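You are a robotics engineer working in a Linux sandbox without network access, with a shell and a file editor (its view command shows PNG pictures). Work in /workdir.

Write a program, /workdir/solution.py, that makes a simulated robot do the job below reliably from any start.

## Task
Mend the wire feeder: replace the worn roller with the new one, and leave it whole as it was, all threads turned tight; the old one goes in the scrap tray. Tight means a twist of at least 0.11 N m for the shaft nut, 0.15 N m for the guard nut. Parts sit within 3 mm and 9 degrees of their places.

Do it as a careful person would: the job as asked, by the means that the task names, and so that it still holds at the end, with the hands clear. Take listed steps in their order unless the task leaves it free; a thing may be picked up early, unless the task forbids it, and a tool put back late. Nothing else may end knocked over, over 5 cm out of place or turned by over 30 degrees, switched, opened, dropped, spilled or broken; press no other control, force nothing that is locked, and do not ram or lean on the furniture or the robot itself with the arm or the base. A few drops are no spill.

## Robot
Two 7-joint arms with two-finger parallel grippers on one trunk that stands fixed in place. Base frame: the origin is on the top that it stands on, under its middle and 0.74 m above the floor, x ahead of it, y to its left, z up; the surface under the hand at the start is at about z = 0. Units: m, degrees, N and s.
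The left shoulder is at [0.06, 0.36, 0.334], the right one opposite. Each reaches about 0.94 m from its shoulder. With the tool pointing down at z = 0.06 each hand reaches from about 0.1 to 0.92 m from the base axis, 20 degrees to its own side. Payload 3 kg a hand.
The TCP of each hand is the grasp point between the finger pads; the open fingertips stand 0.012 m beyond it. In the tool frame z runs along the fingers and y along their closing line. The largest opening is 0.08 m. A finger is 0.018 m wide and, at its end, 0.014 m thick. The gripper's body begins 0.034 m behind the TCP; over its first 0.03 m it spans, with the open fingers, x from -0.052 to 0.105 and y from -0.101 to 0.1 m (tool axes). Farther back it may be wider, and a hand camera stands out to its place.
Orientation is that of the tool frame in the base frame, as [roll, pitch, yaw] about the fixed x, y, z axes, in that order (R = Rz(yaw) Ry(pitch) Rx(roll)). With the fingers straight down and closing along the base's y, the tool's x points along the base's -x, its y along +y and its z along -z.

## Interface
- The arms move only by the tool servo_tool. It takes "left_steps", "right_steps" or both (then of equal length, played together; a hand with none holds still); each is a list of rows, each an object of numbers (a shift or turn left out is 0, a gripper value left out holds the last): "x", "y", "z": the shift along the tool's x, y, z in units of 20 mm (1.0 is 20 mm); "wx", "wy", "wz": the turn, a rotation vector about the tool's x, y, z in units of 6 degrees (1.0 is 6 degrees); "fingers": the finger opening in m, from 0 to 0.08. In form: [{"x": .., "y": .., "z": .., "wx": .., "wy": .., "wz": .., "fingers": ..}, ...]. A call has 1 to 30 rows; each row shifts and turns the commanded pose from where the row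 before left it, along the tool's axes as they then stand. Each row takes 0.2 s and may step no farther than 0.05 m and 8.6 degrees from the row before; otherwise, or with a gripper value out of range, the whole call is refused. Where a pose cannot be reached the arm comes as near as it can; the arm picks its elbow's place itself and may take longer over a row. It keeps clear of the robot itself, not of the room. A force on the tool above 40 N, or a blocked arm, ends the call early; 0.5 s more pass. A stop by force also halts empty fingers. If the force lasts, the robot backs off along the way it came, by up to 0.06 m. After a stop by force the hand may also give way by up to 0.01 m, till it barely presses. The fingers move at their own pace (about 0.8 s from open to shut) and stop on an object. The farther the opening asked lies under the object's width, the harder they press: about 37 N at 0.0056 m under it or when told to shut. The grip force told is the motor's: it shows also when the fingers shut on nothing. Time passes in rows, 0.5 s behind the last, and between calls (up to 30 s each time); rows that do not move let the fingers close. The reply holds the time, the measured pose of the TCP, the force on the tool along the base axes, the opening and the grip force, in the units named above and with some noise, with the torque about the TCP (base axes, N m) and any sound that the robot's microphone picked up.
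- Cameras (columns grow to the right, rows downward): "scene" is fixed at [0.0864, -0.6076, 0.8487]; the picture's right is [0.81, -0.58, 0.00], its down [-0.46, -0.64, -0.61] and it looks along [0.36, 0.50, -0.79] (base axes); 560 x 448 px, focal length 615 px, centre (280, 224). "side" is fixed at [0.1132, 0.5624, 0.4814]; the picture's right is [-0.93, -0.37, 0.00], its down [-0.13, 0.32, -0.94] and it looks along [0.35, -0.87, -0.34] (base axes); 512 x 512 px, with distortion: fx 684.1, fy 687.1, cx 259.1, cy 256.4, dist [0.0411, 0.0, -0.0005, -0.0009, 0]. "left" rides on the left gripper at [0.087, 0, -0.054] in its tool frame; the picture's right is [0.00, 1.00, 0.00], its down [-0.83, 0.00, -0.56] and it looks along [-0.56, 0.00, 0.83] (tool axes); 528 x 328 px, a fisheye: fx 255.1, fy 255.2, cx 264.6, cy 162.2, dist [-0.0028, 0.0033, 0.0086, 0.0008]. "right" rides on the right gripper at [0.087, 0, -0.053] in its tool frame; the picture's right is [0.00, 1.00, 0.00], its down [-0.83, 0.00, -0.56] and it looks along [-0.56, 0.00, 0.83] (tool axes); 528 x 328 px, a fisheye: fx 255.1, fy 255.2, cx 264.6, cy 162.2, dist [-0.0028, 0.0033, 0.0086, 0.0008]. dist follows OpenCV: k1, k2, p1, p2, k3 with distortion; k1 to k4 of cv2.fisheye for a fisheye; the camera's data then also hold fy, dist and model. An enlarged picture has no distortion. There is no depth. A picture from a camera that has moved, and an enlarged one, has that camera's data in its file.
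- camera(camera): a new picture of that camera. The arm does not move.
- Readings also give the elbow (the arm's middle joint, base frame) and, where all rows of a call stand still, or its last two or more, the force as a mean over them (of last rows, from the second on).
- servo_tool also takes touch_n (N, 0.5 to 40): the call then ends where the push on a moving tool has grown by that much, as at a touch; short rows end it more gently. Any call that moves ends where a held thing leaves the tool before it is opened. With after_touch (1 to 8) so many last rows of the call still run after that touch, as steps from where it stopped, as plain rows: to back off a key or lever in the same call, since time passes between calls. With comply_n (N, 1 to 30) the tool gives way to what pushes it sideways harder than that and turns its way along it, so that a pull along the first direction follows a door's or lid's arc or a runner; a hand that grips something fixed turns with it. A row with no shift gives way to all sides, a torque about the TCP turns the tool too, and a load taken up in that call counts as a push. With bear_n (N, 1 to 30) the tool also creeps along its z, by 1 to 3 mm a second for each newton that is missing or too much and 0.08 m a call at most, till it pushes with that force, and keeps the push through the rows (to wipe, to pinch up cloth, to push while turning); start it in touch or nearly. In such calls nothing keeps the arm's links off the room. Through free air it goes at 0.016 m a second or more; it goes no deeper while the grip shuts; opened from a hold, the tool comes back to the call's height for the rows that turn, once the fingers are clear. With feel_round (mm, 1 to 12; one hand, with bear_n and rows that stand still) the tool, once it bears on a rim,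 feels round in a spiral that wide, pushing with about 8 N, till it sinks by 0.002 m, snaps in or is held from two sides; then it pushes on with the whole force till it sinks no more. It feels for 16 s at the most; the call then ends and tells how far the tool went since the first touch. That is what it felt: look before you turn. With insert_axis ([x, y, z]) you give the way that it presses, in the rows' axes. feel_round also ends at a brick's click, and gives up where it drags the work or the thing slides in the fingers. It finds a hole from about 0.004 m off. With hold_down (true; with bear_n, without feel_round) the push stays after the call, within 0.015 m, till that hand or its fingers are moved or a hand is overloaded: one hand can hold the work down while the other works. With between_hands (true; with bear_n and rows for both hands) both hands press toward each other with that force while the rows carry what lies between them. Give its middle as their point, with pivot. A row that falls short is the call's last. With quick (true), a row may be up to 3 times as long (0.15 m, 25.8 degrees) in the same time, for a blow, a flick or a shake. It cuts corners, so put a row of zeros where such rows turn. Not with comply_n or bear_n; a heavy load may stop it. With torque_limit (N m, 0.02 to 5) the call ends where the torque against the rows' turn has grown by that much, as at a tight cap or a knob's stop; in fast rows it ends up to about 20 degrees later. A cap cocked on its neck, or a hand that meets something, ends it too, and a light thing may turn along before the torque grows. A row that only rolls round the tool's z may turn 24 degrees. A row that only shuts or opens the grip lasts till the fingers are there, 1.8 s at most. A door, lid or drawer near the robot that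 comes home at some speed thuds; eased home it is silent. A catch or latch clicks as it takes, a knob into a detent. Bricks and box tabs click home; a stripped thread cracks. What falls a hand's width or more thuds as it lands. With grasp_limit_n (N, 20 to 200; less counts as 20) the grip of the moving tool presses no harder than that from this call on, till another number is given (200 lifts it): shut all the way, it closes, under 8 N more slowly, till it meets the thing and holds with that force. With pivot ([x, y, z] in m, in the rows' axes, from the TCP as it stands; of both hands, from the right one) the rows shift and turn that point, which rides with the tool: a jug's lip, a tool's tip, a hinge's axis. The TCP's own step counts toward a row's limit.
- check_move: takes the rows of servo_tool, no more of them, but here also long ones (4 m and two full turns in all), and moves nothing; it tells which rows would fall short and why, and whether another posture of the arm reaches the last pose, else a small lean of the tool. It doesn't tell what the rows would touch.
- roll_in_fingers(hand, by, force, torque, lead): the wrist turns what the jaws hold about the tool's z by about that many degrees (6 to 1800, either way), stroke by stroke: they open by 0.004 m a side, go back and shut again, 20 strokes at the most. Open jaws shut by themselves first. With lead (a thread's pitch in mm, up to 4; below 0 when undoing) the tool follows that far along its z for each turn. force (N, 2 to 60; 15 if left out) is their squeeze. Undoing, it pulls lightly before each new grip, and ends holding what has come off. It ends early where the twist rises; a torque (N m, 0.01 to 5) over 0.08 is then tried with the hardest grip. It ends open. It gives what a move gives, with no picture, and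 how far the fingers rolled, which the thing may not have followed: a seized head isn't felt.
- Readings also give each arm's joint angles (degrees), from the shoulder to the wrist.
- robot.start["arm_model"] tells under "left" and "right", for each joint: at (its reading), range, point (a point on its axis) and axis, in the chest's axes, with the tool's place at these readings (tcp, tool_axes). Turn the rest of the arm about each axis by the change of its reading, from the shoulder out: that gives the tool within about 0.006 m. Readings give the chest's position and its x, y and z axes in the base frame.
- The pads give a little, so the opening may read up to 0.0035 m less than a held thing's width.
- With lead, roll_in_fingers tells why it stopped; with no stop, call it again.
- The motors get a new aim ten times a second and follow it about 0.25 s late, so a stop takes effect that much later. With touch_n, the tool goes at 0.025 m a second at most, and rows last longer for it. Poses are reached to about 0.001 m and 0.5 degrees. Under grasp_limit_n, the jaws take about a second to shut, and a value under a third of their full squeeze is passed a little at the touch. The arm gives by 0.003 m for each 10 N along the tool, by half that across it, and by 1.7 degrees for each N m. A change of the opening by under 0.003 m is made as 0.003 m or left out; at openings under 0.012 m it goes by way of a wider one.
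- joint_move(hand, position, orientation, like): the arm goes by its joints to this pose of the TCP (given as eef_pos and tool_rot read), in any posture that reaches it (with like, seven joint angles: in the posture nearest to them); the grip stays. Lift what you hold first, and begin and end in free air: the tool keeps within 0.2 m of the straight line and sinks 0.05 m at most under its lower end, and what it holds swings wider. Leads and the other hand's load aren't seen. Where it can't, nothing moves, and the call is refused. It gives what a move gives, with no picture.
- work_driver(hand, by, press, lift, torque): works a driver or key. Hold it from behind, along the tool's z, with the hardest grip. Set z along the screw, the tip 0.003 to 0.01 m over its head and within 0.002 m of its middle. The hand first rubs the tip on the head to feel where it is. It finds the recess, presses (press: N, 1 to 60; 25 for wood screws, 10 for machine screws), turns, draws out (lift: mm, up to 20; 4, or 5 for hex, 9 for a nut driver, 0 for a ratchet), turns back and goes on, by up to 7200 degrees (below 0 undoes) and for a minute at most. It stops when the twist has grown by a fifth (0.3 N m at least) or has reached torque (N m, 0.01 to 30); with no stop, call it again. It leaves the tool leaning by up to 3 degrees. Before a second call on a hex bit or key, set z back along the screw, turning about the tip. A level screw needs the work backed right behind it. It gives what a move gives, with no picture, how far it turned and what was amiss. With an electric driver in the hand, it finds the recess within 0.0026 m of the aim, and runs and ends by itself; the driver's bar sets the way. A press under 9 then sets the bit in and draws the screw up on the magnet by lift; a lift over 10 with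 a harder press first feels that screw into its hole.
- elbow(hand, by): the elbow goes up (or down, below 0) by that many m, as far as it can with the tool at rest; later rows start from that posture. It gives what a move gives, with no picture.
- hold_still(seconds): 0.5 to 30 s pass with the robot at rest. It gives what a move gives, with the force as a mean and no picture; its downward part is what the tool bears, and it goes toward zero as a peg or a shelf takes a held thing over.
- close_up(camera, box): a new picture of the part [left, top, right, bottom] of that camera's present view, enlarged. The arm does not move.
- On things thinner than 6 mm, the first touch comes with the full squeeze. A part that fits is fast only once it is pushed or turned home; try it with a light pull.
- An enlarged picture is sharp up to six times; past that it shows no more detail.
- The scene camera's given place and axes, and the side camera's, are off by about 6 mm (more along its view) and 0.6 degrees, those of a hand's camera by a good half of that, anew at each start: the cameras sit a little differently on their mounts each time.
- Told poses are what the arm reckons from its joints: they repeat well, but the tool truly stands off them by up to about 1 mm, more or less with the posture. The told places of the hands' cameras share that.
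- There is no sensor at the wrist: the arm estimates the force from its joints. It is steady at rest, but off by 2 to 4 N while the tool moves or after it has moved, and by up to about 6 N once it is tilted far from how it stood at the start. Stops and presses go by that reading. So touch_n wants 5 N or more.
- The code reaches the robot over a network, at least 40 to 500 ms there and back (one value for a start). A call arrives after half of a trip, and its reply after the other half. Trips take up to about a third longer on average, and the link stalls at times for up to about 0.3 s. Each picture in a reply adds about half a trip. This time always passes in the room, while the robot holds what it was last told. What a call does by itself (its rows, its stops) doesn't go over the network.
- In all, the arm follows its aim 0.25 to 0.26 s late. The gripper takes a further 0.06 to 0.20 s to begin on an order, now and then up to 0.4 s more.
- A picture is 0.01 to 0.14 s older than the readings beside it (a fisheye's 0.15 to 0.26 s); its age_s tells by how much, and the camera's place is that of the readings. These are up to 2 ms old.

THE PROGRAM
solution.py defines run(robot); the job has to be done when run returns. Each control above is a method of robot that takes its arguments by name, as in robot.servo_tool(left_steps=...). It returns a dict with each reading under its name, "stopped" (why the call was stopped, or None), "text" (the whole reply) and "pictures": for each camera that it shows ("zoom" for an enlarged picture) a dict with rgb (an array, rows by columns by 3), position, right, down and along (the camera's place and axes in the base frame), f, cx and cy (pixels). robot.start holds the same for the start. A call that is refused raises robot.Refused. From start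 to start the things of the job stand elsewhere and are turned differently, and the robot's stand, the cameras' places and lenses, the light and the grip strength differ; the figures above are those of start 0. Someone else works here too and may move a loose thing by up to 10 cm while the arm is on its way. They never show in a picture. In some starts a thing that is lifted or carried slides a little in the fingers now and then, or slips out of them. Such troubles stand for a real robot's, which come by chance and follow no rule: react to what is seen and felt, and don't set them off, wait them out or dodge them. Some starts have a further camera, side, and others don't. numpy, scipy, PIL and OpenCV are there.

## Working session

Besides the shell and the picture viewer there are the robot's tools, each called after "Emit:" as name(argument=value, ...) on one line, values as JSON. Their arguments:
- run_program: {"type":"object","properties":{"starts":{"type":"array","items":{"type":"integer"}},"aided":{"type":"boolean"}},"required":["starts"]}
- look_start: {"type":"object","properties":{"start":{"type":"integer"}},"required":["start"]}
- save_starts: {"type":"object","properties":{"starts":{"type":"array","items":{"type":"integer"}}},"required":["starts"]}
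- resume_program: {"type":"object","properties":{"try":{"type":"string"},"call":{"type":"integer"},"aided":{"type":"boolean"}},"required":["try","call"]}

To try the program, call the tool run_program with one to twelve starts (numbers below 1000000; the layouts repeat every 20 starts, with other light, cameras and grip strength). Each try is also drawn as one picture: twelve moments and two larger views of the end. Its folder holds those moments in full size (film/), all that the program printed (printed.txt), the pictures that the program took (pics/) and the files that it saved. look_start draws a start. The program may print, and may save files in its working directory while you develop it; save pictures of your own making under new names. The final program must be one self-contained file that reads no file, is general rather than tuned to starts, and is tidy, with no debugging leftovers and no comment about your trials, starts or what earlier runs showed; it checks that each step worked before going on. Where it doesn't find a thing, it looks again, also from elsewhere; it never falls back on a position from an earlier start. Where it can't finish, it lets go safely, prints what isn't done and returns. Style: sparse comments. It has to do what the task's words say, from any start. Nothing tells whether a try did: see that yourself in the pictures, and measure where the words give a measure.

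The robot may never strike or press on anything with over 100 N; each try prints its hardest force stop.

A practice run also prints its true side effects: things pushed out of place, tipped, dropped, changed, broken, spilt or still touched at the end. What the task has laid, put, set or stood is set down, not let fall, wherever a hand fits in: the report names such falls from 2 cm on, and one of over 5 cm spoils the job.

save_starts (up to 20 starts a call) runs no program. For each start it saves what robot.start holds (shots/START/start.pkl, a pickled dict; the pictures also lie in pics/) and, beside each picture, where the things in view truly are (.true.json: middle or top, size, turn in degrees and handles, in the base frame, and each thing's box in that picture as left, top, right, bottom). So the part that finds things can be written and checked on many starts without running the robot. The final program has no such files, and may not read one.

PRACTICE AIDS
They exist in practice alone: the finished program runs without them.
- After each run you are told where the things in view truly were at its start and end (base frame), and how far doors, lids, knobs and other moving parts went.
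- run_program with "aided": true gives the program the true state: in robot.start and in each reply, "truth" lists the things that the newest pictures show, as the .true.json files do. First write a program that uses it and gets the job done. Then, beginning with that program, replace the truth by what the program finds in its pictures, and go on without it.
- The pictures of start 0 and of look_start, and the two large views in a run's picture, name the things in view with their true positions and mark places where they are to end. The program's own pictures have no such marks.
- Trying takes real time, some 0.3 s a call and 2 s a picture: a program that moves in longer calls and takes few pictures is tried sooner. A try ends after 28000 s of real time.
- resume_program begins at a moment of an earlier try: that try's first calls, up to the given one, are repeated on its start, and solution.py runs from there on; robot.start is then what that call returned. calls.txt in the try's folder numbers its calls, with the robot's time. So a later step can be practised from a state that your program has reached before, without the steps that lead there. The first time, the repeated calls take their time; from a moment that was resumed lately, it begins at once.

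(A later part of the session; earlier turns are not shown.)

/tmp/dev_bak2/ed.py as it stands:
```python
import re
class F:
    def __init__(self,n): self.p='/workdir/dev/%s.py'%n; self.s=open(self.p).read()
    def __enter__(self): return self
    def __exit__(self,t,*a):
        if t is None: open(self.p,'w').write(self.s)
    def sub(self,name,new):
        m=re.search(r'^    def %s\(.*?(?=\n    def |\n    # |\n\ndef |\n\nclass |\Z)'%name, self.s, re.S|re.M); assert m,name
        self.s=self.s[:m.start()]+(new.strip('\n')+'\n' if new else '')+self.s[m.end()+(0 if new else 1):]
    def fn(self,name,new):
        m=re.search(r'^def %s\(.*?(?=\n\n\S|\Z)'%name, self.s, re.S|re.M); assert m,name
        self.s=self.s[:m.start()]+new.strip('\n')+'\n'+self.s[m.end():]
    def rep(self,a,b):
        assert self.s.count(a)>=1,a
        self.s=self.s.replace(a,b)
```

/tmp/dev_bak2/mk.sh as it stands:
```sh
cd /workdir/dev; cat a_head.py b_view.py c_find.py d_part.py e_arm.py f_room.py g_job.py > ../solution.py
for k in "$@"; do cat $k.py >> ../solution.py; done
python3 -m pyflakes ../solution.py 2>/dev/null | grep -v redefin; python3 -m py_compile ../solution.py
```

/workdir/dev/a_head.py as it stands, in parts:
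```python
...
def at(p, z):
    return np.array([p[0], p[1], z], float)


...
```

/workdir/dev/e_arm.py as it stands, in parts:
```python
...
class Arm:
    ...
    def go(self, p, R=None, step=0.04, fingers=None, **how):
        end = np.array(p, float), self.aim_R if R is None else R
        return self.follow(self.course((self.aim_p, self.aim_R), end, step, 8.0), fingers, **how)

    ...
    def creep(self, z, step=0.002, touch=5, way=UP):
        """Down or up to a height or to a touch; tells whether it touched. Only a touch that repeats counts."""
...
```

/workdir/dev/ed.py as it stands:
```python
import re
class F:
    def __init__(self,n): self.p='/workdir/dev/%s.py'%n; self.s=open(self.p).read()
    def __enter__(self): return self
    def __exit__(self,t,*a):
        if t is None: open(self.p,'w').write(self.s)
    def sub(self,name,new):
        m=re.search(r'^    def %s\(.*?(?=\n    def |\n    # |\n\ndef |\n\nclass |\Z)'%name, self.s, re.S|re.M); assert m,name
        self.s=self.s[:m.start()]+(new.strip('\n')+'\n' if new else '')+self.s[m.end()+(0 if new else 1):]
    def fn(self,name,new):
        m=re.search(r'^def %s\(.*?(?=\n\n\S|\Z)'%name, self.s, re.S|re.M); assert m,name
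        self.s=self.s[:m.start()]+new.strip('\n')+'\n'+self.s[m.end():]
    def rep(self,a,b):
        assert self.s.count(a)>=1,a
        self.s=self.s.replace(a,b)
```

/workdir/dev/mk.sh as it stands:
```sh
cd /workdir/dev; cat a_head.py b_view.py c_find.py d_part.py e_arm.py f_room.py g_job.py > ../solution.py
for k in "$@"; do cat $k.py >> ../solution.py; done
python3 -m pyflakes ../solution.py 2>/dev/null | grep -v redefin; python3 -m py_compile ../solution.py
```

```bash
cd /workdir; cat > /tmp/e1.py <<'E'
import sys; sys.path.insert(0,'/workdir/dev')
from ed import F
with F('g_job') as f:
    f.rep("""        arm.go(at(p, z + 0.02), R, step=0.02)
        arm.creep(z - 0.005)
""", """        arm.creep(z + 0.012, step=0.005, touch=8) or arm.creep(z - 0.005)
""".replace("arm.creep(z + 0.012, step=0.005, touch=8) or arm.creep(z - 0.005)", "if not arm.creep(z + 0.01, step=0.005, touch=8):\n            arm.creep(z - 0.005)"))
E
python3 /tmp/e1.py; bash dev/mk.sh z_dbg y_drop; timeout 500 python3 dev/t/gmap.py collar:90 shaft_nut:90 2>&1 | tail -16
```

```text
collar:90       shaft_nut:90 
.d.XXXX#dXX..   .d.X#####Xd.. 73
...XX####dd..   ...d######... 60
..dX#####dd..   ..dd#####ddd. 47
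...dX#####.d.   ..d.#######d. 34
.ddd####X#d..   ..d########.. 21
..d#####Xdd..   ..#######Xd.. 8
.dd######X...   ..#######.... -5
.d.#######d..   ...########.. -18
...dXXX#.#...   ...d#######.. -31
..d.#####dd..   ..dX#####.d.. -44
...d#####d...   ...d######... -57
....ddX##....   ..d.dd####... -70
0.16 0.27       0.05 0.23    
```

Emit:
run_program(starts=[264,265,266,267,268,269,270,271,272,273,274,275], aided=true)

```text
start 264: the program ran to its end; ended at 1023 s after 596 calls; force stops 0; side effects: none; picture: runs/043_start264/film.png
truly, at the start (base frame, m): new roller middle [0.468, -0.202, 0.008], turned -10.0 degrees; shaft collar middle [0.368, -0.13, 0.069], turned -90.0 degrees; pressure yoke middle [0.395, -0.13, 0.06], turned -90.0 degrees; roller guard middle [0.368, -0.13, 0.106], turned -90.0 degrees; shaft nut middle [0.368, -0.13, 0.082], turned -90.0 degrees; guard nut middle [0.368, -0.178, 0.109], turned -90.0 degrees; worn roller middle [0.368, -0.13, 0.057], turned -90.0 degrees; scrap top [0.43, -0.355, 0.004], turned -73.0 degrees; spool nut middle [0.38, 0.0, 0.098], turned -90.0 degrees; scrap tray middle [0.43, -0.355, 0.015], turned -73.0 degrees; wire spool middle [0.38, 0.0, 0.068], turned -90.0 degrees; feeder leaflet middle [0.639, -0.111, 0.133], turned -91.0 degrees; centre disc middle [0.475, 0.27, 0.014], turned 90.0 degrees
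truly, at the end (base frame, m): new roller middle [0.368, -0.13, 0.057], turned 90.0 degrees; shaft collar middle [0.368, -0.13, 0.069], turned -158.0 degrees; pressure yoke middle [0.395, -0.13, 0.06], turned -90.0 degrees; roller guard middle [0.369, -0.13, 0.106], turned -90.0 degrees; shaft nut middle [0.368, -0.13, 0.082], turned 17.0 degrees; guard nut middle [0.368, -0.178, 0.108], turned -125.0 degrees; worn roller middle [0.431, -0.355, 0.012], turned 153.0 degrees; scrap top [0.43, -0.355, 0.004], turned -73.0 degrees; spoon leaf middle [0.395, 0.332, 0.034], turned -90.0 degrees; spoon leaf middle [0.325, 0.332, 0.034], turned -90.0 degrees; petal holder middle [0.475, 0.355, 0.019], turned -90.0 degrees; stem sleeve middle [0.265, 0.37, 0.028], turned 90.0 degrees; stem sleeve middle [0.265, 0.315, 0.028], turned 90.0 degrees; stem parts board middle [0.375, 0.315, 0.011], turned -90.0 degrees; centre disc middle [0.475, 0.27, 0.014], turned 90.0 degrees; stem sleeve middle [0.265, 0.26, 0.028], turned 90.0 degrees
inj slip collar z44; found collar [-120  -12    0] t0; found worn roller [  63 -225    4] t0; found guard [-102  171    0] t0; found guard [-126  128    0] t0; found guard [-140  103    0] t0; The feeder is mended.

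start 265: the program ran to its end; ended at 1020 s after 562 calls; force stops 2, the hardest at 40 N; side effects: none; picture: runs/043_start265/film.png
truly, at the start (base frame, m): new roller middle [0.2, -0.186, 0.008], turned -96.0 degrees; shaft collar middle [0.368, -0.13, 0.069], turned -90.0 degrees; pressure yoke middle [0.395, -0.13, 0.06], turned -90.0 degrees; roller guard middle [0.368, -0.13, 0.106], turned -90.0 degrees; shaft nut middle [0.368, -0.13, 0.082], turned -90.0 degrees; guard nut middle [0.368, -0.178, 0.109], turned -90.0 degrees; worn roller middle [0.368, -0.13, 0.057], turned -90.0 degrees; scrap top [0.406, -0.324, 0.004], turned 86.0 degrees; spool nut middle [0.38, 0.0, 0.098], turned -90.0 degrees; feeder leaflet middle [0.617, -0.069, 0.133], turned -91.0 degrees; wire spool middle [0.38, 0.0, 0.068], turned -90.0 degrees; scrap tray middle [0.406, -0.324, 0.015], turned 86.0 degrees
truly, at the end (base frame, m): new roller middle [0.368, -0.13, 0.057], turned 180.0 degrees; shaft collar middle [0.368, -0.13, 0.069], turned -101.0 degrees; pressure yoke middle [0.395, -0.13, 0.06], turned -90.0 degrees; roller guard middle [0.368, -0.13, 0.106], turned -90.0 degrees; shaft nut middle [0.368, -0.13, 0.082], turned 148.0 degrees; guard nut middle [0.368, -0.178, 0.108], turned -127.0 degrees; worn roller middle [0.406, -0.325, 0.012], turned 133.0 degrees; scrap top [0.406, -0.324, 0.004], turned 86.0 degrees; spoon leaf middle [0.395, 0.332, 0.034], turned -90.0 degrees; spoon leaf middle [0.325, 0.332, 0.034], turned -90.0 degrees; petal holder middle [0.475, 0.355, 0.019], turned -90.0 degrees; stem sleeve middle [0.265, 0.37, 0.028], turned 90.0 degrees; stem sleeve middle [0.265, 0.315, 0.028], turned 90.0 degrees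; stem parts board middle [0.375, 0.315, 0.011], turned -90.0 degrees; centre disc middle [0.475, 0.27, 0.014], turned 90.0 degrees; stem sleeve middle [0.265, 0.26, 0.028], turned 90.0 degrees
inj slip new roller z80; found new roller [-87  -5   0] t0; inj slip new roller z94; found new roller [ 0  0 49] t0; The feeder is mended.

start 266: the program ran to its end; ended at 1335 s after 719 calls; force stops 3, the hardest at 40 N; side effects: none; picture: runs/043_start266/film.png
truly, at the start (base frame, m): new roller middle [0.185, -0.142, 0.008], turned -163.0 degrees; shaft collar middle [0.368, -0.13, 0.069], turned -90.0 degrees; pressure yoke middle [0.395, -0.13, 0.06], turned -90.0 degrees; roller guard middle [0.368, -0.13, 0.106], turned -90.0 degrees; shaft nut middle [0.368, -0.13, 0.082], turned -90.0 degrees; guard nut middle [0.368, -0.178, 0.109], turned -90.0 degrees; worn roller middle [0.368, -0.13, 0.057], turned -90.0 degrees; scrap top [0.357, -0.325, 0.004], turned 48.0 degrees; feeder leaflet middle [0.587, -0.114, 0.133], turned -77.0 degrees; spool nut middle [0.38, 0.0, 0.098], turned -90.0 degrees; wire spool middle [0.38, 0.0, 0.068], turned -90.0 degrees; scrap tray middle [0.357, -0.325, 0.015], turned 48.0 degrees; centre disc middle [0.475, 0.27, 0.014], turned 90.0 degrees
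truly, at the end (base frame, m): new roller middle [0.368, -0.13, 0.057], turned -89.0 degrees; shaft collar middle [0.368, -0.13, 0.069], turned -100.0 degrees; pressure yoke middle [0.395, -0.13, 0.06], turned -89.0 degrees; roller guard middle [0.368, -0.13, 0.106], turned -91.0 degrees; shaft nut middle [0.368, -0.13, 0.082], turned -32.0 degrees; guard nut middle [0.368, -0.178, 0.108], turned 101.0 degrees; worn roller middle [0.356, -0.326, 0.012], turned 138.0 degrees; scrap top [0.357, -0.325, 0.004], turned 48.0 degrees; spoon leaf middle [0.395, 0.332, 0.034], turned -90.0 degrees; spoon leaf middle [0.325, 0.332, 0.034], turned -90.0 degrees; petal holder middle [0.475, 0.355, 0.019], turned -90.0 degrees; stem sleeve middle [0.265, 0.37, 0.028], turned 90.0 degrees; stem sleeve middle [0.265, 0.315, 0.028], turned 90.0 degrees; stem parts board middle [0.375, 0.315, 0.011], turned -90.0 degrees; centre disc middle [0.475, 0.27, 0.014], turned 90.0 degrees; stem sleeve middle [0.265, 0.26, 0.028], turned 90.0 degrees
inj slip collar z95; found collar [ 0  0 78] t28; found collar [-158  -16    0] t0; inj slip shaft nut z84; found shaft nut [-167    0   18] t179; found shaft nut [-164  -25   12] t92; inj slip shaft nut z35; found shaft nut [-145  -39    0] t0; inj slip shaft nut z47; found shaft nut [-136  -34    0] t0; The feeder is mended.

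start 267: the program ran to its end; ended at 945 s after 575 calls; force stops 0; side effects: none; picture: runs/043_start267/film.png
truly, at the start (base frame, m): new roller middle [0.282, -0.353, 0.008], turned 31.0 degrees; shaft collar middle [0.368, -0.13, 0.069], turned -90.0 degrees; pressure yoke middle [0.395, -0.13, 0.06], turned -90.0 degrees; roller guard middle [0.368, -0.13, 0.106], turned -90.0 degrees; shaft nut middle [0.368, -0.13, 0.082], turned -90.0 degrees; guard nut middle [0.368, -0.178, 0.109], turned -90.0 degrees; worn roller middle [0.368, -0.13, 0.057], turned -90.0 degrees; scrap top [0.408, -0.329, 0.004], turned -96.0 degrees; spool nut middle [0.38, 0.0, 0.098], turned -90.0 degrees; feeder leaflet middle [0.636, -0.154, 0.133], turned -88.0 degrees; wire spool middle [0.38, 0.0, 0.068], turned -90.0 degrees; scrap tray middle [0.408, -0.329, 0.015], turned -96.0 degrees
truly, at the end (base frame, m): new roller middle [0.368, -0.13, 0.057], turned 91.0 degrees; shaft collar middle [0.369, -0.13, 0.069], turned -89.0 degrees; pressure yoke middle [0.395, -0.13, 0.06], turned -91.0 degrees; roller guard middle [0.368, -0.13, 0.106], turned -90.0 degrees; shaft nut middle [0.368, -0.13, 0.082], turned 17.0 degrees; guard nut middle [0.368, -0.178, 0.108], turned 102.0 degrees; worn roller middle [0.406, -0.33, 0.012], turned -51.0 degrees; scrap top [0.408, -0.329, 0.004], turned -96.0 degrees; spoon leaf middle [0.395, 0.332, 0.034], turned -90.0 degrees; spoon leaf middle [0.325, 0.332, 0.034], turned -90.0 degrees; petal holder middle [0.475, 0.355, 0.019], turned -90.0 degrees; stem sleeve middle [0.265, 0.37, 0.028], turned 90.0 degrees; stem sleeve middle [0.265, 0.315, 0.028], turned 90.0 degrees; stem parts board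 middle [0.375, 0.315, 0.011], turned -90.0 degrees; centre disc middle [0.475, 0.27, 0.014], turned 90.0 degrees; stem sleeve middle [0.265, 0.26, 0.028], turned 90.0 degrees
inj slip new roller z37; found new roller [ -86 -179    0] t0; inj slip shaft nut z90; found shaft nut [ 0  0 79] t0; The feeder is mended.

start 268: the program ran to its end; ended at 1185 s after 643 calls; force stops 0; side effects: none; picture: runs/043_start268/film.png
truly, at the start (base frame, m): new roller middle [0.257, -0.166, 0.008], turned 91.0 degrees; shaft collar middle [0.368, -0.13, 0.069], turned -90.0 degrees; pressure yoke middle [0.395, -0.13, 0.06], turned -90.0 degrees; roller guard middle [0.368, -0.13, 0.106], turned -90.0 degrees; shaft nut middle [0.368, -0.13, 0.082], turned -90.0 degrees; guard nut middle [0.368, -0.178, 0.109], turned -90.0 degrees; worn roller middle [0.368, -0.13, 0.057], turned -90.0 degrees; scrap top [0.43, -0.339, 0.004], turned -88.0 degrees; spool nut middle [0.38, 0.0, 0.098], turned -90.0 degrees; feeder leaflet middle [0.623, -0.002, 0.133], turned -91.0 degrees; wire spool middle [0.38, 0.0, 0.068], turned -90.0 degrees; scrap tray middle [0.43, -0.339, 0.015], turned -88.0 degrees; centre disc middle [0.475, 0.27, 0.014], turned 90.0 degrees
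truly, at the end (base frame, m): new roller middle [0.368, -0.13, 0.057], turned 1.0 degrees; shaft collar middle [0.368, -0.13, 0.069], turned -108.0 degrees; pressure yoke middle [0.395, -0.13, 0.06], turned -90.0 degrees; roller guard middle [0.368, -0.13, 0.106], turned -90.0 degrees; shaft nut middle [0.368, -0.13, 0.082], turned 17.0 degrees; guard nut middle [0.368, -0.178, 0.108], turned 103.0 degrees; worn roller middle [0.43, -0.338, 0.012], turned -28.0 degrees; scrap top [0.43, -0.339, 0.004], turned -88.0 degrees; spoon leaf middle [0.395, 0.332, 0.034], turned -90.0 degrees; spoon leaf middle [0.325, 0.332, 0.034], turned -90.0 degrees; petal holder middle [0.475, 0.355, 0.019], turned -90.0 degrees; stem sleeve middle [0.265, 0.37, 0.028], turned 90.0 degrees; stem sleeve middle [0.265, 0.315, 0.028], turned 90.0 degrees; stem parts board middle [0.375, 0.315, 0.011], turned -90.0 degrees; centre disc middle [0.475, 0.27, 0.014], turned 90.0 degrees; stem sleeve middle [0.265, 0.26, 0.028], turned 90.0 degrees
found worn roller [  62 -208    4] t0; inj slip guard z57; found guard [-104   64    0] t0; found guard [-112  113    0] t0; found guard [-120  162    0] t0; inj slip guard z42; found guard [-120  163    0] t0; The feeder is mended.

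start 269: the program ran to its end; ended at 936 s after 395 calls; force stops 0; side effects: none; picture: runs/043_start269/film.png
truly, at the start (base frame, m): new roller middle [0.299, -0.373, 0.008], turned -8.0 degrees; shaft collar middle [0.368, -0.18, 0.069], turned -90.0 degrees; pressure yoke middle [0.395, -0.18, 0.06], turned -90.0 degrees; roller guard middle [0.368, -0.18, 0.106], turned -90.0 degrees; shaft nut middle [0.368, -0.18, 0.082], turned -90.0 degrees; guard nut middle [0.368, -0.228, 0.109], turned -90.0 degrees; worn roller middle [0.368, -0.18, 0.057], turned -90.0 degrees; scrap top [0.482, -0.386, 0.004], turned -58.0 degrees; feeder leaflet middle [0.611, -0.084, 0.133], turned -88.0 degrees; spool nut middle [0.38, -0.05, 0.098], turned -90.0 degrees; wire spool middle [0.38, -0.05, 0.068], turned -90.0 degrees; scrap tray middle [0.482, -0.386, 0.015], turned -58.0 degrees; centre disc middle [0.475, 0.22, 0.014], turned 90.0 degrees
truly, at the end (base frame, m): new roller middle [0.299, -0.373, 0.008], turned -8.0 degrees; shaft collar middle [0.368, -0.18, 0.069], turned -90.0 degrees; pressure yoke middle [0.395, -0.18, 0.06], turned -90.0 degrees; roller guard middle [0.284, -0.195, 0.011], turned -88.0 degrees; shaft nut middle [0.368, -0.18, 0.082], turned -90.0 degrees; guard nut middle [0.227, -0.178, 0.01], turned 122.0 degrees; worn roller middle [0.368, -0.18, 0.057], turned -90.0 degrees; scrap top [0.482, -0.386, 0.004], turned -58.0 degrees; spoon leaf middle [0.395, 0.282, 0.034], turned -90.0 degrees; spoon leaf middle [0.325, 0.282, 0.034], turned -90.0 degrees; petal holder middle [0.475, 0.305, 0.019], turned -90.0 degrees; stem sleeve middle [0.265, 0.32, 0.028], turned 90.0 degrees; flower stand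 middle [0.36, 0.445, 0.095], turned -90.0 degrees; flower leaflet middle [0.639, 0.445, 0.133], turned -90.0 degrees; stem sleeve middle [0.265, 0.265, 0.028], turned 90.0 degrees; stem parts board middle [0.375, 0.265, 0.011], turned -90.0 degrees
inj slip guard z113; found guard [ 0  0 95] t0; inj slip guard z118; found guard [-29   0  68] t50; found guard [-29   0  68] t50; found guard [-29   1  68] t51; found guard [-83   8   0] t0; found guard [-83   8   0] t0; found guard [-81  -3   0] t0; found guard [-81 -15   0] t0; found guard [-81 -27   0] t0; found guard [-84 -15   0] t0; Stopped: the guard could not be picked up. Not done: fit the new roller, fit the collar, fit the shaft nut, fit the yoke, fit the guard, fit the guard nut, put the worn roller in the tray.

start 270: the program ran to its end; ended at 993 s after 550 calls; force stops 0; side effects: none; picture: runs/043_start270/film.png
truly, at the start (base frame, m): new roller middle [0.38, -0.301, 0.008], turned 132.0 degrees; shaft collar middle [0.368, -0.13, 0.069], turned -90.0 degrees; pressure yoke middle [0.395, -0.13, 0.06], turned -90.0 degrees; roller guard middle [0.368, -0.13, 0.106], turned -90.0 degrees; shaft nut middle [0.368, -0.13, 0.082], turned -90.0 degrees; guard nut middle [0.368, -0.178, 0.109], turned -90.0 degrees; worn roller middle [0.368, -0.13, 0.057], turned -90.0 degrees; scrap top [0.258, -0.31, 0.004], turned -4.0 degrees; feeder leaflet middle [0.585, -0.07, 0.133], turned -78.0 degrees; spool nut middle [0.38, 0.0, 0.098], turned -90.0 degrees; wire spool middle [0.38, 0.0, 0.068], turned -90.0 degrees; scrap tray middle [0.258, -0.31, 0.015], turned -4.0 degrees
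truly, at the end (base frame, m): new roller middle [0.368, -0.13, 0.057], turned 87.0 degrees; shaft collar middle [0.368, -0.13, 0.069], turned -93.0 degrees; pressure yoke middle [0.395, -0.13, 0.06], turned -90.0 degrees; roller guard middle [0.368, -0.13, 0.106], turned -90.0 degrees; shaft nut middle [0.368, -0.13, 0.082], turned 17.0 degrees; guard nut middle [0.368, -0.178, 0.108], turned 112.0 degrees; worn roller middle [0.256, -0.308, 0.012], turned -139.0 degrees; scrap top [0.258, -0.31, 0.004], turned -4.0 degrees; spoon leaf middle [0.395, 0.332, 0.034], turned -90.0 degrees; spoon leaf middle [0.325, 0.332, 0.034], turned -90.0 degrees; petal holder middle [0.475, 0.355, 0.019], turned -90.0 degrees; stem sleeve middle [0.265, 0.37, 0.028], turned 90.0 degrees; stem sleeve middle [0.265, 0.315, 0.028], turned 90.0 degrees; stem parts board middle [0.375, 0.315, 0.011], turned -90.0 degrees; centre disc middle [0.475, 0.27, 0.014], turned 90.0 degrees; stem sleeve middle [0.265, 0.26, 0.028], turned 90.0 degrees
inj slip collar z86; found collar [ 0  0 65] t0; inj slip collar z37; found collar [-158  -23    0] t0; The feeder is mended.

start 271: the program ran to its end; ended at 1440 s after 875 calls; force stops 0; side effects: none; picture: runs/043_start271/film.png
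truly, at the start (base frame, m): new roller middle [0.212, -0.236, 0.008], turned -175.0 degrees; shaft collar middle [0.318, -0.18, 0.069], turned -90.0 degrees; pressure yoke middle [0.345, -0.18, 0.06], turned -90.0 degrees; roller guard middle [0.318, -0.18, 0.106], turned -90.0 degrees; shaft nut middle [0.318, -0.18, 0.082], turned -90.0 degrees; guard nut middle [0.318, -0.228, 0.109], turned -90.0 degrees; worn roller middle [0.318, -0.18, 0.057], turned -90.0 degrees; scrap top [0.278, -0.36, 0.004], turned 91.0 degrees; feeder leaflet middle [0.548, -0.065, 0.133], turned -84.0 degrees; spool nut middle [0.33, -0.05, 0.098], turned -90.0 degrees; wire spool middle [0.33, -0.05, 0.068], turned -90.0 degrees; scrap tray middle [0.278, -0.36, 0.015], turned 91.0 degrees; centre disc middle [0.425, 0.22, 0.014], turned 90.0 degrees
truly, at the end (base frame, m): new roller middle [0.318, -0.18, 0.057], turned 180.0 degrees; shaft collar middle [0.318, -0.181, 0.069], turned -135.0 degrees; pressure yoke middle [0.345, -0.18, 0.06], turned -90.0 degrees; roller guard middle [0.318, -0.18, 0.106], turned -90.0 degrees; shaft nut middle [0.318, -0.18, 0.082], turned -79.0 degrees; guard nut middle [0.318, -0.228, 0.108], turned 153.0 degrees; worn roller middle [0.278, -0.36, 0.012], turned -149.0 degrees; scrap top [0.278, -0.36, 0.004], turned 91.0 degrees; flower leaflet middle [0.589, 0.445, 0.133], turned -90.0 degrees; spoon leaf middle [0.345, 0.282, 0.034], turned -90.0 degrees; petal holder middle [0.425, 0.305, 0.019], turned -90.0 degrees; spoon leaf middle [0.275, 0.282, 0.034], turned -90.0 degrees; flower stand middle [0.31, 0.445, 0.095], turned -90.0 degrees; centre disc middle [0.425, 0.22, 0.014], turned 90.0 degrees; stem parts board middle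 [0.325, 0.265, 0.011], turned -90.0 degrees; stem sleeve middle [0.215, 0.32, 0.028], turned 90.0 degrees
inj slip collar z77; found collar [-116   -4    0] t0; found worn roller [ -39 -180    4] t0; found worn roller [ -39 -179    4] t0; inj slip new roller z32; found new roller [-52 267   0] t0; slip new roller z60; found new roller [-75  57   0] t0; slip yoke z71; found yoke [27  0 45] t0; inj slip guard nut z118; found guard nut [-161  -48   18] t178; inj slip guard nut z73; found guard nut [-148  200   18] t178; found guard nut [-148   48    6] t59; The feeder is mended.

start 272: the program ran to its end; ended at 1073 s after 567 calls; force stops 0; side effects: none; picture: runs/043_start272/film.png
truly, at the start (base frame, m): new roller middle [0.435, -0.098, 0.008], turned -123.0 degrees; shaft collar middle [0.318, -0.13, 0.069], turned -90.0 degrees; pressure yoke middle [0.345, -0.13, 0.06], turned -90.0 degrees; roller guard middle [0.318, -0.13, 0.106], turned -90.0 degrees; shaft nut middle [0.318, -0.13, 0.082], turned -90.0 degrees; guard nut middle [0.318, -0.178, 0.109], turned -90.0 degrees; worn roller middle [0.318, -0.13, 0.057], turned -90.0 degrees; scrap top [0.35, -0.344, 0.004], turned -93.0 degrees; feeder leaflet middle [0.588, -0.113, 0.133], turned -89.0 degrees; spool nut middle [0.33, 0.0, 0.098], turned -90.0 degrees; scrap tray middle [0.35, -0.344, 0.015], turned -93.0 degrees; wire spool middle [0.33, 0.0, 0.068], turned -90.0 degrees
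truly, at the end (base frame, m): new roller middle [0.318, -0.13, 0.057], turned -179.0 degrees; shaft collar middle [0.319, -0.13, 0.069], turned -165.0 degrees; pressure yoke middle [0.345, -0.129, 0.06], turned -90.0 degrees; roller guard middle [0.318, -0.13, 0.106], turned -90.0 degrees; shaft nut middle [0.318, -0.13, 0.082], turned -96.0 degrees; guard nut middle [0.318, -0.178, 0.108], turned 138.0 degrees; worn roller middle [0.351, -0.344, 0.012], turned 133.0 degrees; scrap top [0.35, -0.344, 0.004], turned -93.0 degrees; spoon leaf middle [0.345, 0.332, 0.034], turned -90.0 degrees; petal holder middle [0.425, 0.355, 0.019], turned -90.0 degrees; flower leaflet middle [0.589, 0.495, 0.133], turned -90.0 degrees; spoon leaf middle [0.275, 0.332, 0.034], turned -90.0 degrees; centre disc middle [0.425, 0.27, 0.014], turned 90.0 degrees; stem parts board middle [0.325, 0.315, 0.011], turned -90.0 degrees; stem sleeve middle [0.215, 0.37, 0.028], turned 90.0 degrees; stem sleeve middle [0.215, 0.315, 0.028], turned 90.0 degrees
inj slip collar z88; found collar [-109   -9    0] t0; The feeder is mended.

start 273: the program ran to its end; ended at 993 s after 548 calls; force stops 0; side effects: none; picture: runs/043_start273/film.png
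truly, at the start (base frame, m): new roller middle [0.305, -0.339, 0.008], turned -82.0 degrees; shaft collar middle [0.368, -0.13, 0.069], turned -90.0 degrees; pressure yoke middle [0.395, -0.13, 0.06], turned -90.0 degrees; roller guard middle [0.368, -0.13, 0.106], turned -90.0 degrees; shaft nut middle [0.368, -0.13, 0.082], turned -90.0 degrees; guard nut middle [0.368, -0.178, 0.109], turned -90.0 degrees; worn roller middle [0.368, -0.13, 0.057], turned -90.0 degrees; scrap top [0.414, -0.301, 0.004], turned -79.0 degrees; feeder leaflet middle [0.641, -0.115, 0.133], turned -88.0 degrees; spool nut middle [0.38, 0.0, 0.098], turned -90.0 degrees; wire spool middle [0.38, 0.0, 0.068], turned -90.0 degrees; scrap tray middle [0.414, -0.301, 0.015], turned -79.0 degrees
truly, at the end (base frame, m): new roller middle [0.368, -0.13, 0.057], turned -1.0 degrees; shaft collar middle [0.297, -0.131, 0.004], turned 171.0 degrees; pressure yoke middle [0.3, 0.15, 0.015], turned 0.0 degrees; roller guard middle [0.226, -0.026, 0.011], turned -90.0 degrees; shaft nut middle [0.226, -0.195, 0.009], turned 132.0 degrees; guard nut middle [0.227, -0.129, 0.01], turned -92.0 degrees; worn roller middle [0.414, -0.302, 0.012], turned 145.0 degrees; scrap top [0.414, -0.301, 0.004], turned -79.0 degrees; spool nut middle [0.38, 0.0, 0.098], turned -90.0 degrees; wire spool middle [0.38, 0.0, 0.068], turned -90.0 degrees; stem sleeve middle [0.265, 0.26, 0.028], turned 90.0 degrees; stem sleeve middle [0.265, 0.315, 0.028], turned 90.0 degrees; stem parts board middle [0.375, 0.315, 0.011], turned -90.0 degrees; centre disc middle [0.475, 0.27, 0.014], turned 90.0 degrees; spoon leaf middle [0.325, 0.332, 0.034], turned -90.0 degrees; spoon leaf middle [0.395, 0.332, 0.034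], turned -90.0 degrees
inj slip guard z118; found guard [ 0  0 95] t0; inj slip collar z71; found collar [-34   1  44] t2; inj slip collar z90; found collar [-71  -1   0] t0; found collar [-71  -1   0] t0; found collar [-71  -1   0] t0; found collar [-71  -1   0] t0; found collar [-71  -1   0] t0; found collar [-70  -1   0] t0; found collar [-71  -1   0] t0; found collar [-71  -1   0] t0; found collar [-71  -1   0] t0; Stopped: the collar could not be picked up. Not done: fit the collar, fit the shaft nut, fit the yoke, fit the guard, fit the guard nut.
found yoke [-68 279   0] t1;

start 274: the program ran to its end; ended at 1114 s after 598 calls; force stops 0; side effects: none; picture: runs/043_start274/film.png
truly, at the start (base frame, m): new roller middle [0.27, -0.193, 0.008], turned 76.0 degrees; shaft collar middle [0.368, -0.13, 0.069], turned -90.0 degrees; pressure yoke middle [0.395, -0.13, 0.06], turned -90.0 degrees; roller guard middle [0.368, -0.13, 0.106], turned -90.0 degrees; shaft nut middle [0.368, -0.13, 0.082], turned -90.0 degrees; guard nut middle [0.368, -0.178, 0.109], turned -90.0 degrees; worn roller middle [0.368, -0.13, 0.057], turned -90.0 degrees; scrap top [0.33, -0.322, 0.004], turned -35.0 degrees; feeder leaflet middle [0.598, -0.128, 0.133], turned -96.0 degrees; spool nut middle [0.38, 0.0, 0.098], turned -90.0 degrees; wire spool middle [0.38, 0.0, 0.068], turned -90.0 degrees; scrap tray middle [0.33, -0.322, 0.015], turned -35.0 degrees; centre disc middle [0.475, 0.27, 0.014], turned 90.0 degrees
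truly, at the end (base frame, m): new roller middle [0.368, -0.13, 0.057], turned 0.0 degrees; shaft collar middle [0.369, -0.13, 0.069], turned -92.0 degrees; pressure yoke middle [0.395, -0.13, 0.06], turned -90.0 degrees; roller guard middle [0.368, -0.13, 0.106], turned -90.0 degrees; shaft nut middle [0.368, -0.13, 0.082], turned 44.0 degrees; guard nut middle [0.368, -0.178, 0.108], turned -128.0 degrees; worn roller middle [0.328, -0.322, 0.012], turned -171.0 degrees; scrap top [0.33, -0.322, 0.004], turned -35.0 degrees; spoon leaf middle [0.395, 0.332, 0.034], turned -90.0 degrees; petal holder middle [0.475, 0.355, 0.019], turned -90.0 degrees; stem sleeve middle [0.265, 0.37, 0.028], turned 90.0 degrees; stem sleeve middle [0.265, 0.315, 0.028], turned 90.0 degrees; stem parts board middle [0.375, 0.315, 0.011], turned -90.0 degrees; centre disc middle [0.475, 0.27, 0.014], turned 90.0 degrees; stem sleeve middle [0.265, 0.26, 0.028], turned 90.0 degrees; flower stand middle [0.36, 0.495, 0.095], turned -90.0 degrees
inj slip yoke z71; found yoke [27  0 45] t0; inj slip yoke z71; found yoke [27  0 45] t0; inj slip collar z91; found collar [ 0  0 65] t0; inj slip collar z91; found collar [ 0  0 65] t0; The feeder is mended.

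start 275: the program ran to its end; ended at 1052 s after 559 calls; force stops 0; side effects: wf yoke on the floor; picture: runs/043_start275/film.png
truly, at the start (base frame, m): new roller middle [0.202, -0.248, 0.008], turned 86.0 degrees; shaft collar middle [0.368, -0.13, 0.069], turned -90.0 degrees; pressure yoke middle [0.395, -0.13, 0.06], turned -90.0 degrees; roller guard middle [0.368, -0.13, 0.106], turned -90.0 degrees; shaft nut middle [0.368, -0.13, 0.082], turned -90.0 degrees; guard nut middle [0.368, -0.178, 0.109], turned -90.0 degrees; worn roller middle [0.368, -0.13, 0.057], turned -90.0 degrees; scrap top [0.317, -0.278, 0.004], turned -123.0 degrees; feeder leaflet middle [0.605, -0.031, 0.133], turned -87.0 degrees; spool nut middle [0.38, 0.0, 0.098], turned -90.0 degrees; wire spool middle [0.38, 0.0, 0.068], turned -90.0 degrees; scrap tray middle [0.317, -0.278, 0.015], turned -123.0 degrees
truly, at the end (base frame, m): new roller middle [0.368, -0.13, 0.057], turned 0.0 degrees; shaft collar middle [0.303, -0.114, 0.008], turned 35.0 degrees; pressure yoke middle [-0.044, -0.536, -0.725], turned 175.0 degrees; roller guard middle [0.226, -0.026, 0.011], turned -90.0 degrees; shaft nut middle [0.178, -0.17, 0.009], turned 0.0 degrees; guard nut middle [0.226, -0.13, 0.01], turned -104.0 degrees; worn roller middle [0.317, -0.279, 0.012], turned -162.0 degrees; scrap top [0.317, -0.278, 0.004], turned -123.0 degrees; spoon leaf middle [0.395, 0.332, 0.034], turned -90.0 degrees; spoon leaf middle [0.325, 0.332, 0.034], turned -90.0 degrees; petal holder middle [0.475, 0.355, 0.019], turned -90.0 degrees; stem sleeve middle [0.265, 0.37, 0.028], turned 90.0 degrees; stem sleeve middle [0.265, 0.315, 0.028], turned 90.0 degrees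; stem parts board middle [0.375, 0.315, 0.011], turned -90.0 degrees; centre disc middle [0.475, 0.27, 0.014], turned 90.0 degrees; stem sleeve middle [0.265, 0.26, 0.028], turned 90.0 degrees
inj slip worn roller z73; found worn roller [ 0  0 49] t0; inj slip collar z83; found collar [-65   0   8] t86; found collar [-62  12   8] t88; slip yoke z126; found yoke [172 -44   1] t14; Stopped: the yoke is out of reach. Not done: fit the collar, fit the shaft nut, fit the yoke, fit the guard, fit the guard nut.
```

```bash
cd /workdir; n=$(grep -n "INJECT collar" runs/043_start275/log.txt | head -1 | cut -d: -f1); sed -n "$n,\$p" runs/043_start275/log.txt | grep -v "^ *File\|^    [a-z]\|\^^\|Traceback" | sed 's/  */ /g; s/\[ /[/g; s/ \]/]/g' | cut -c1-170 | head -75
```

```text
 540.1 INJECT collar [326.6 -129.7 97.2]
 542.6 SLIP collar [326.6 -130.1 83.]
 542.6 > search collar #292
 542.6 > locate collar [379.9 -135.3 0.] 0.0700 #292
 558.8 fit_pose 3 views 0.58 [352.2 -201.5 53.5] t71 true [300 -127 8] y44.0 t90
 558.8 locate -> (-0.5382 [352.1 -197.7 52.2] y163/p164) | est [326.6 -130.1 83.] 0 t0 lost true [300 -127 8] y44.0 t90
 588.4 > locate collar [298. -126. 0.] 0.0206 #315
 604.4 fit_pose 3 views 0.66 [299.7 -126.8 9.] t86 true [300 -127 8] y44.0 t90
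 604.4 locate -> (0.0364 [302.6 -129.6 8.7] y-18/p117) | est [326.6 -130.1 83.] 0 t0 lost true [300 -127 8] y44.0 t90
 604.4 > pick L collar #327
 604.4 choose L [440] collar -> None
 604.4 > nudge L collar #327
 604.4 choose L [3] collar -> ([295.2 -152.5 19.6] y-10/p-24 0.0000 [3.1 17.7 0.])
 624.6 swing_to [295.2 -152.5 220.] y-10/p-24 -> True | tcp [295. -152.4 220.4] F [-0.9 0.9 0.3] w 0.0
 634.5 creep 0.0196 -> False | tcp [294.8 -153.4 19.6] F [-0.1 0.1 1.5] w 0.0
 639.0 > search collar #338
 639.0 > locate collar [302.6 -129.6 8.7] 0.0306 #338
 659.2 fit_pose 3 views 0.69 [302.9 -114.6 8.6] t92 true [303 -114 8] y35.0 t90
 659.2 locate -> (0.0734 [300.4 -111.5 8.7] y-45/p-83) | est [302.6 -129.6 8.7] -18 t86 lost true [303 -114 8] y35.0 t90
 659.2 nudge -> True | tcp [321.5 -164.7 170.6] F [-0.8 0.4 0.1] w 0.0796 | est [305.4 -117.7 8.4] 135 t88 loose true [303 -114 8] y35.0 t90
 659.2 pick -> False | tcp [321.5 -164.7 170.6] F [-0.8 0.4 0.1] w 0.0796 | est [305.4 -117.7 8.4] 135 t88 loose true [303 -114 8] y35.0 t90
 659.2 > pick L collar #351
 659.2 choose L [428] collar -> None
 659.2 > nudge L collar #351
 659.2 choose L [0] collar -> None
 659.2 nudge -> False | tcp [321.5 -164.7 170.6] F [-0.8 0.4 0.1] w 0.0796 | est [305.4 -117.7 8.4] 135 t88 loose true [303 -114 8] y35.0 t90
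 659.2 > fetch collar #351
 659.2 > fit yoke #351
 675.7 > slide_on R yoke #353
 675.7 choose R [1] yoke -> ([394.8 -130.4 80.2] y0/p0 0.0780)
 680.3 #355 servo_tool STOP stopped in row 18 (right hand): the held thing left the tool; the commanded pose is now the measured one
 681.9 SLIP yoke [382.9 -500.9 126.7]
 681.9 > search yoke #356
 681.9 > locate yoke [382.9 -500.9 126.7] 0.0407 #356
 685.0 locate -> (-1.0000 None None) | est [382.9 -500.9 126.7] 0 t0 lost true [-44 -536 -725] y175.0 t180
 693.1 swing_to [220. -150. 330.] y0/p0 -> True | tcp [219.7 -149.9 330.4] F [-0.7 1.2 0.] w 0.0796
 703.2 > locate yoke [194. -158. 0.] 0.0307 #369
 719.1 fit_pose 3 views 0.21 [200.3 -147.4 24.5] t169 true [-44 -536 -725] y175.0 t180
 719.1 locate -> (-0.7517 [198. -145.3 39.7] y127/p11) | est [382.9 -500.9 126.7] 0 t0 lost true [-44 -536 -725] y175.0 t180
 719.1 > locate yoke [242. -26. 0.] 0.0307 #381
 744.2 fit_pose 3 views 0.32 [245.9 2.9 28.7] t19 true [-44 -536 -725] y175.0 t180
 744.2 locate -> (-0.1374 [243.6 -1.7 14.] y-177/p170) | est [382.9 -500.9 126.7] 0 t0 lost true [-44 -536 -725] y175.0 t180
 744.2 > locate yoke [238. -114. 0.] 0.0307 #393
 767.8 fit_pose 3 views 0.24 [240.2 -87.8 37.] t53 true [-44 -536 -725] y175.0 t180
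 767.8 locate -> (-0.2151 [252.5 -88.5 27.6] y118/p-156) | est [382.9 -500.9 126.7] 0 t0 lost true [-44 -536 -725] y175.0 t180
 767.8 > locate yoke [306. -254. 0.] 0.0307 #405
 791.7 fit_pose 3 views 0.38 [306.9 -251.2 20.2] t21 true [-44 -536 -725] y175.0 t180
 791.7 locate -> (-0.5775 [311.5 -254.3 5.7] y149/p-159) | est [382.9 -500.9 126.7] 0 t0 lost true [-44 -536 -725] y175.0 t180
 791.7 > locate yoke [379.9 -135.3 0.] 0.0700 #417
 816.5 fit_pose 3 views 0.40 [403. -84.5 111.5] t13 true [-44 -536 -725] y175.0 t180
 816.5 locate -> (-0.0625 [406.2 -85.7 96.4] y-1/p168) | est [382.9 -500.9 126.7] 0 t0 lost true [-44 -536 -725] y175.0 t180
 848.3 > locate yoke [507.5 -36. 0.] 0.0307 #439
 864.4 swing_to [472.9 -56. 220.] y30/p0 -> True | tcp [472.9 -56. 219.1] F [-0.1 0.5 0.2] w 0.0796
 876.4 fit_pose 3 views 0.46 [525.3 -4.3 23.1] t36 true [-44 -536 -725] y175.0 t180
 876.4 locate -> (-0.0019 [534.5 -3.8 10.7] y174/p-144) | est [382.9 -500.9 126.7] 0 t0 lost true [-44 -536 -725] y175.0 t180
 876.4 > locate yoke [510.5 -121.5 0.] 0.0307 #457
 905.8 fit_pose 3 views 0.39 [543.3 -153.2 16.8] t22 true [-44 -536 -725] y175.0 t180
 905.8 locate -> (-0.5682 [549. -154.4 2.4] y1/p159) | est [382.9 -500.9 126.7] 0 t0 lost true [-44 -536 -725] y175.0 t180
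 905.8 > locate yoke [591.5 -256.5 0.] 0.0307 #473
 937.4 fit_pose 3 views 0.37 [593.8 -229.6 16.4] t4 true [-44 -536 -725] y175.0 t180
 937.4 locate -> (-0.0935 [594.1 -228.6 1.] y-87/p-176) | est [382.9 -500.9 126.7] 0 t0 lost true [-44 -536 -725] y175.0 t180
 937.4 > locate yoke [542. 189. 0.] 0.0307 #491
 968.7 fit_pose 3 views 0.38 [519. 147.9 14.9] t23 true [-44 -536 -725] y175.0 t180
 968.7 locate -> (-0.0802 [525.1 148.4 0.7] y-7/p157) | est [382.9 -500.9 126.7] 0 t0 lost true [-44 -536 -725] y175.0 t180
 987.4 swing_to [220. -80. 370.] y0/p0 -> True | tcp [219.8 -80. 369.3] F [-0.9 0.4 1.8] w 0.0796
 997.4 > locate yoke [42.5 -259.5 0.] 0.0307 #520
1004.2 swing_to [154. -215.3 220.] y-120/p0 -> False | tcp [171.7 -204.4 220.2] F [0.2 0.2 0.6] w 0.0796
1004.2 no reach: ow 1 (row 1: the arm would meet the other arm; short by 0.02 m and 25.0 degrees; 
1004.2 no reach: ow 1, 2, 3 (row 1: the arm would meet the other arm; short by 0.047 m and 28.0 de
1004.2 no reach: ow 1, 2, 3 (row 1: the arm would meet the other arm; short by 0.047 m and 31.0 de
1004.2 no reach: ow 1 (row 1: the arm would meet the other arm; short by 0.029 m and 5.0 degrees; 
1004.2 no reach: ow 1 (row 1: the arm would meet the other arm; short by 0.028 m and 25.0 degrees;
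1004.2 no reach: ow 1, 2, 3 (row 1: the arm would meet the other arm; short by 0.047 m and 28.0 de
1004.2 no reach: ow 1, 2, 3 (row 1: the arm would meet the other arm; short by 0.047 m and 31.0 de
1004.2 locate -> (-1.0000 None None) | est [382.9 -500.9 126.7] 0 t0 lost true [-44 -536 -725] y175.0 t180
```

```bash
cd /workdir; n=$(grep -n "INJECT collar" runs/043_start273/log.txt | tail -1 | cut -d: -f1); sed -n "$n,\$p" runs/043_start273/log.txt | grep -v "^ *File\|^    [a-z]\|\^^\|Traceback\|locate\|fit_pose\|swing_to" | sed 's/  */ /g; s/\[ /[/g; s/ \]/]/g' | cut -c1-170 | head -36
```

```text
 549.4 INJECT collar [360.9 -130.1 104.9]
 551.8 SLIP collar [360.7 -130.5 90.8]
 551.8 > search collar #303
 616.9 > fit collar #342
 616.9 > pick L collar #342
 616.9 choose L [1560] collar -> ([296.1 -132.1 15.3] y-3/p-12 0.0288)
 629.9 inspect L collar [297.3 -132.1 0.] 0.0120 -> True | est [298.3 -132.3 0.] 0 t0 loose true [297 -131 4] y171.0 t0
 633.0 still_there L collar -> False | tcp [296.9 -132.1 52.7] F [-1.3 0. 0.2] w 0.0283 | est [298.3 -132.3 0.] 0 t0 loose true [297 -131 4] y171.0 t0
 634.0 creep 0.0533 -> False | tcp [296.9 -132.1 52.6] F [-1.2 0. 0.3] w 0.0283
 634.0 > search collar #350
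 652.3 pick -> False | tcp [333.2 -152.5 169.1] F [-1. 0. -0.1] w 0.0794 | est [297.2 -132.1 0.] 90 t0 loose true [297 -131 4] y171.0 t0
 652.3 > pick L collar #363
 652.3 choose L [1560] collar -> ([296. -132.1 15.3] y0/p-12 0.0288)
 666.3 inspect L collar [297.2 -132.1 0.] 0.0120 -> True | est [298.4 -132.3 0.] 0 t0 loose true [297 -131 4] y171.0 t0
 669.5 still_there L collar -> False | tcp [296.3 -132.6 53.4] F [0.2 1.3 0.8] w 0.0288 | est [298.4 -132.3 0.] 0 t0 loose true [297 -131 4] y171.0 t0
 670.5 creep 0.0533 -> False | tcp [296.3 -132.6 53.4] F [0.2 1.3 0.8] w 0.0288
 670.5 > search collar #371
 688.9 pick -> False | tcp [333. -152.6 169.7] F [0.8 0.7 -0.4] w 0.0797 | est [297.3 -132.1 0.] -81 t0 loose true [297 -131 4] y171.0 t0
 688.9 > pick L collar #384
 688.9 choose L [1560] collar -> ([296.1 -132.1 15.3] y-3/p-12 0.0288)
 703.2 inspect L collar [297.3 -132.1 0.] 0.0120 -> True | est [298.1 -132.3 0.] 0 t0 loose true [297 -131 4] y171.0 t0
 706.3 still_there L collar -> False | tcp [296.7 -131.9 53.8] F [-0.3 0.5 -0.3] w 0.0293 | est [298.1 -132.3 0.] 0 t0 loose true [297 -131 4] y171.0 t0
 707.2 creep 0.0533 -> False | tcp [296.7 -131.8 53.7] F [-0.3 0.5 -0.3] w 0.0293
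 707.2 > search collar #392
 725.8 pick -> False | tcp [332.8 -152.7 169.9] F [-0.6 0.9 -0.3] w 0.0799 | est [297.1 -132.2 0.] -64 t0 loose true [297 -131 4] y171.0 t0
 725.8 > pick L collar #405
 725.8 choose L [1560] collar -> ([295.8 -132.3 15.3] y2/p-12 0.0288)
 740.8 inspect L collar [297.1 -132.2 0.] 0.0120 -> True | est [298.3 -132.2 0.] 0 t0 loose true [297 -131 4] y171.0 t0
 743.9 still_there L collar -> False | tcp [296.9 -132.4 53.3] F [-0.7 0.3 -0.1] w 0.0293 | est [298.3 -132.2 0.] 0 t0 loose true [297 -131 4] y171.0 t0
 744.8 creep 0.0533 -> False | tcp [296.9 -132.4 53.2] F [-0.7 0.3 -0.1] w 0.0293
 744.8 > search collar #413
 763.2 pick -> False | tcp [333.3 -151.9 170.1] F [-0.3 -0.2 -0.3] w 0.0799 | est [297.2 -132.1 0.] -64 t0 loose true [297 -131 4] y171.0 t0
 763.2 > pick L collar #426
 763.2 choose L [1560] collar -> ([295.9 -132.2 15.3] y2/p-12 0.0288)
 776.9 inspect L collar [297.2 -132.1 0.] 0.0120 -> True | est [298.2 -132.5 0.] 0 t0 loose true [297 -131 4] y171.0 t0
 780.0 still_there L collar -> False | tcp [296.3 -132.8 53.5] F [0.5 0.7 0.] w 0.029 | est [298.2 -132.5 0.] 0 t0 loose true [297 -131 4] y171.0 t0
```

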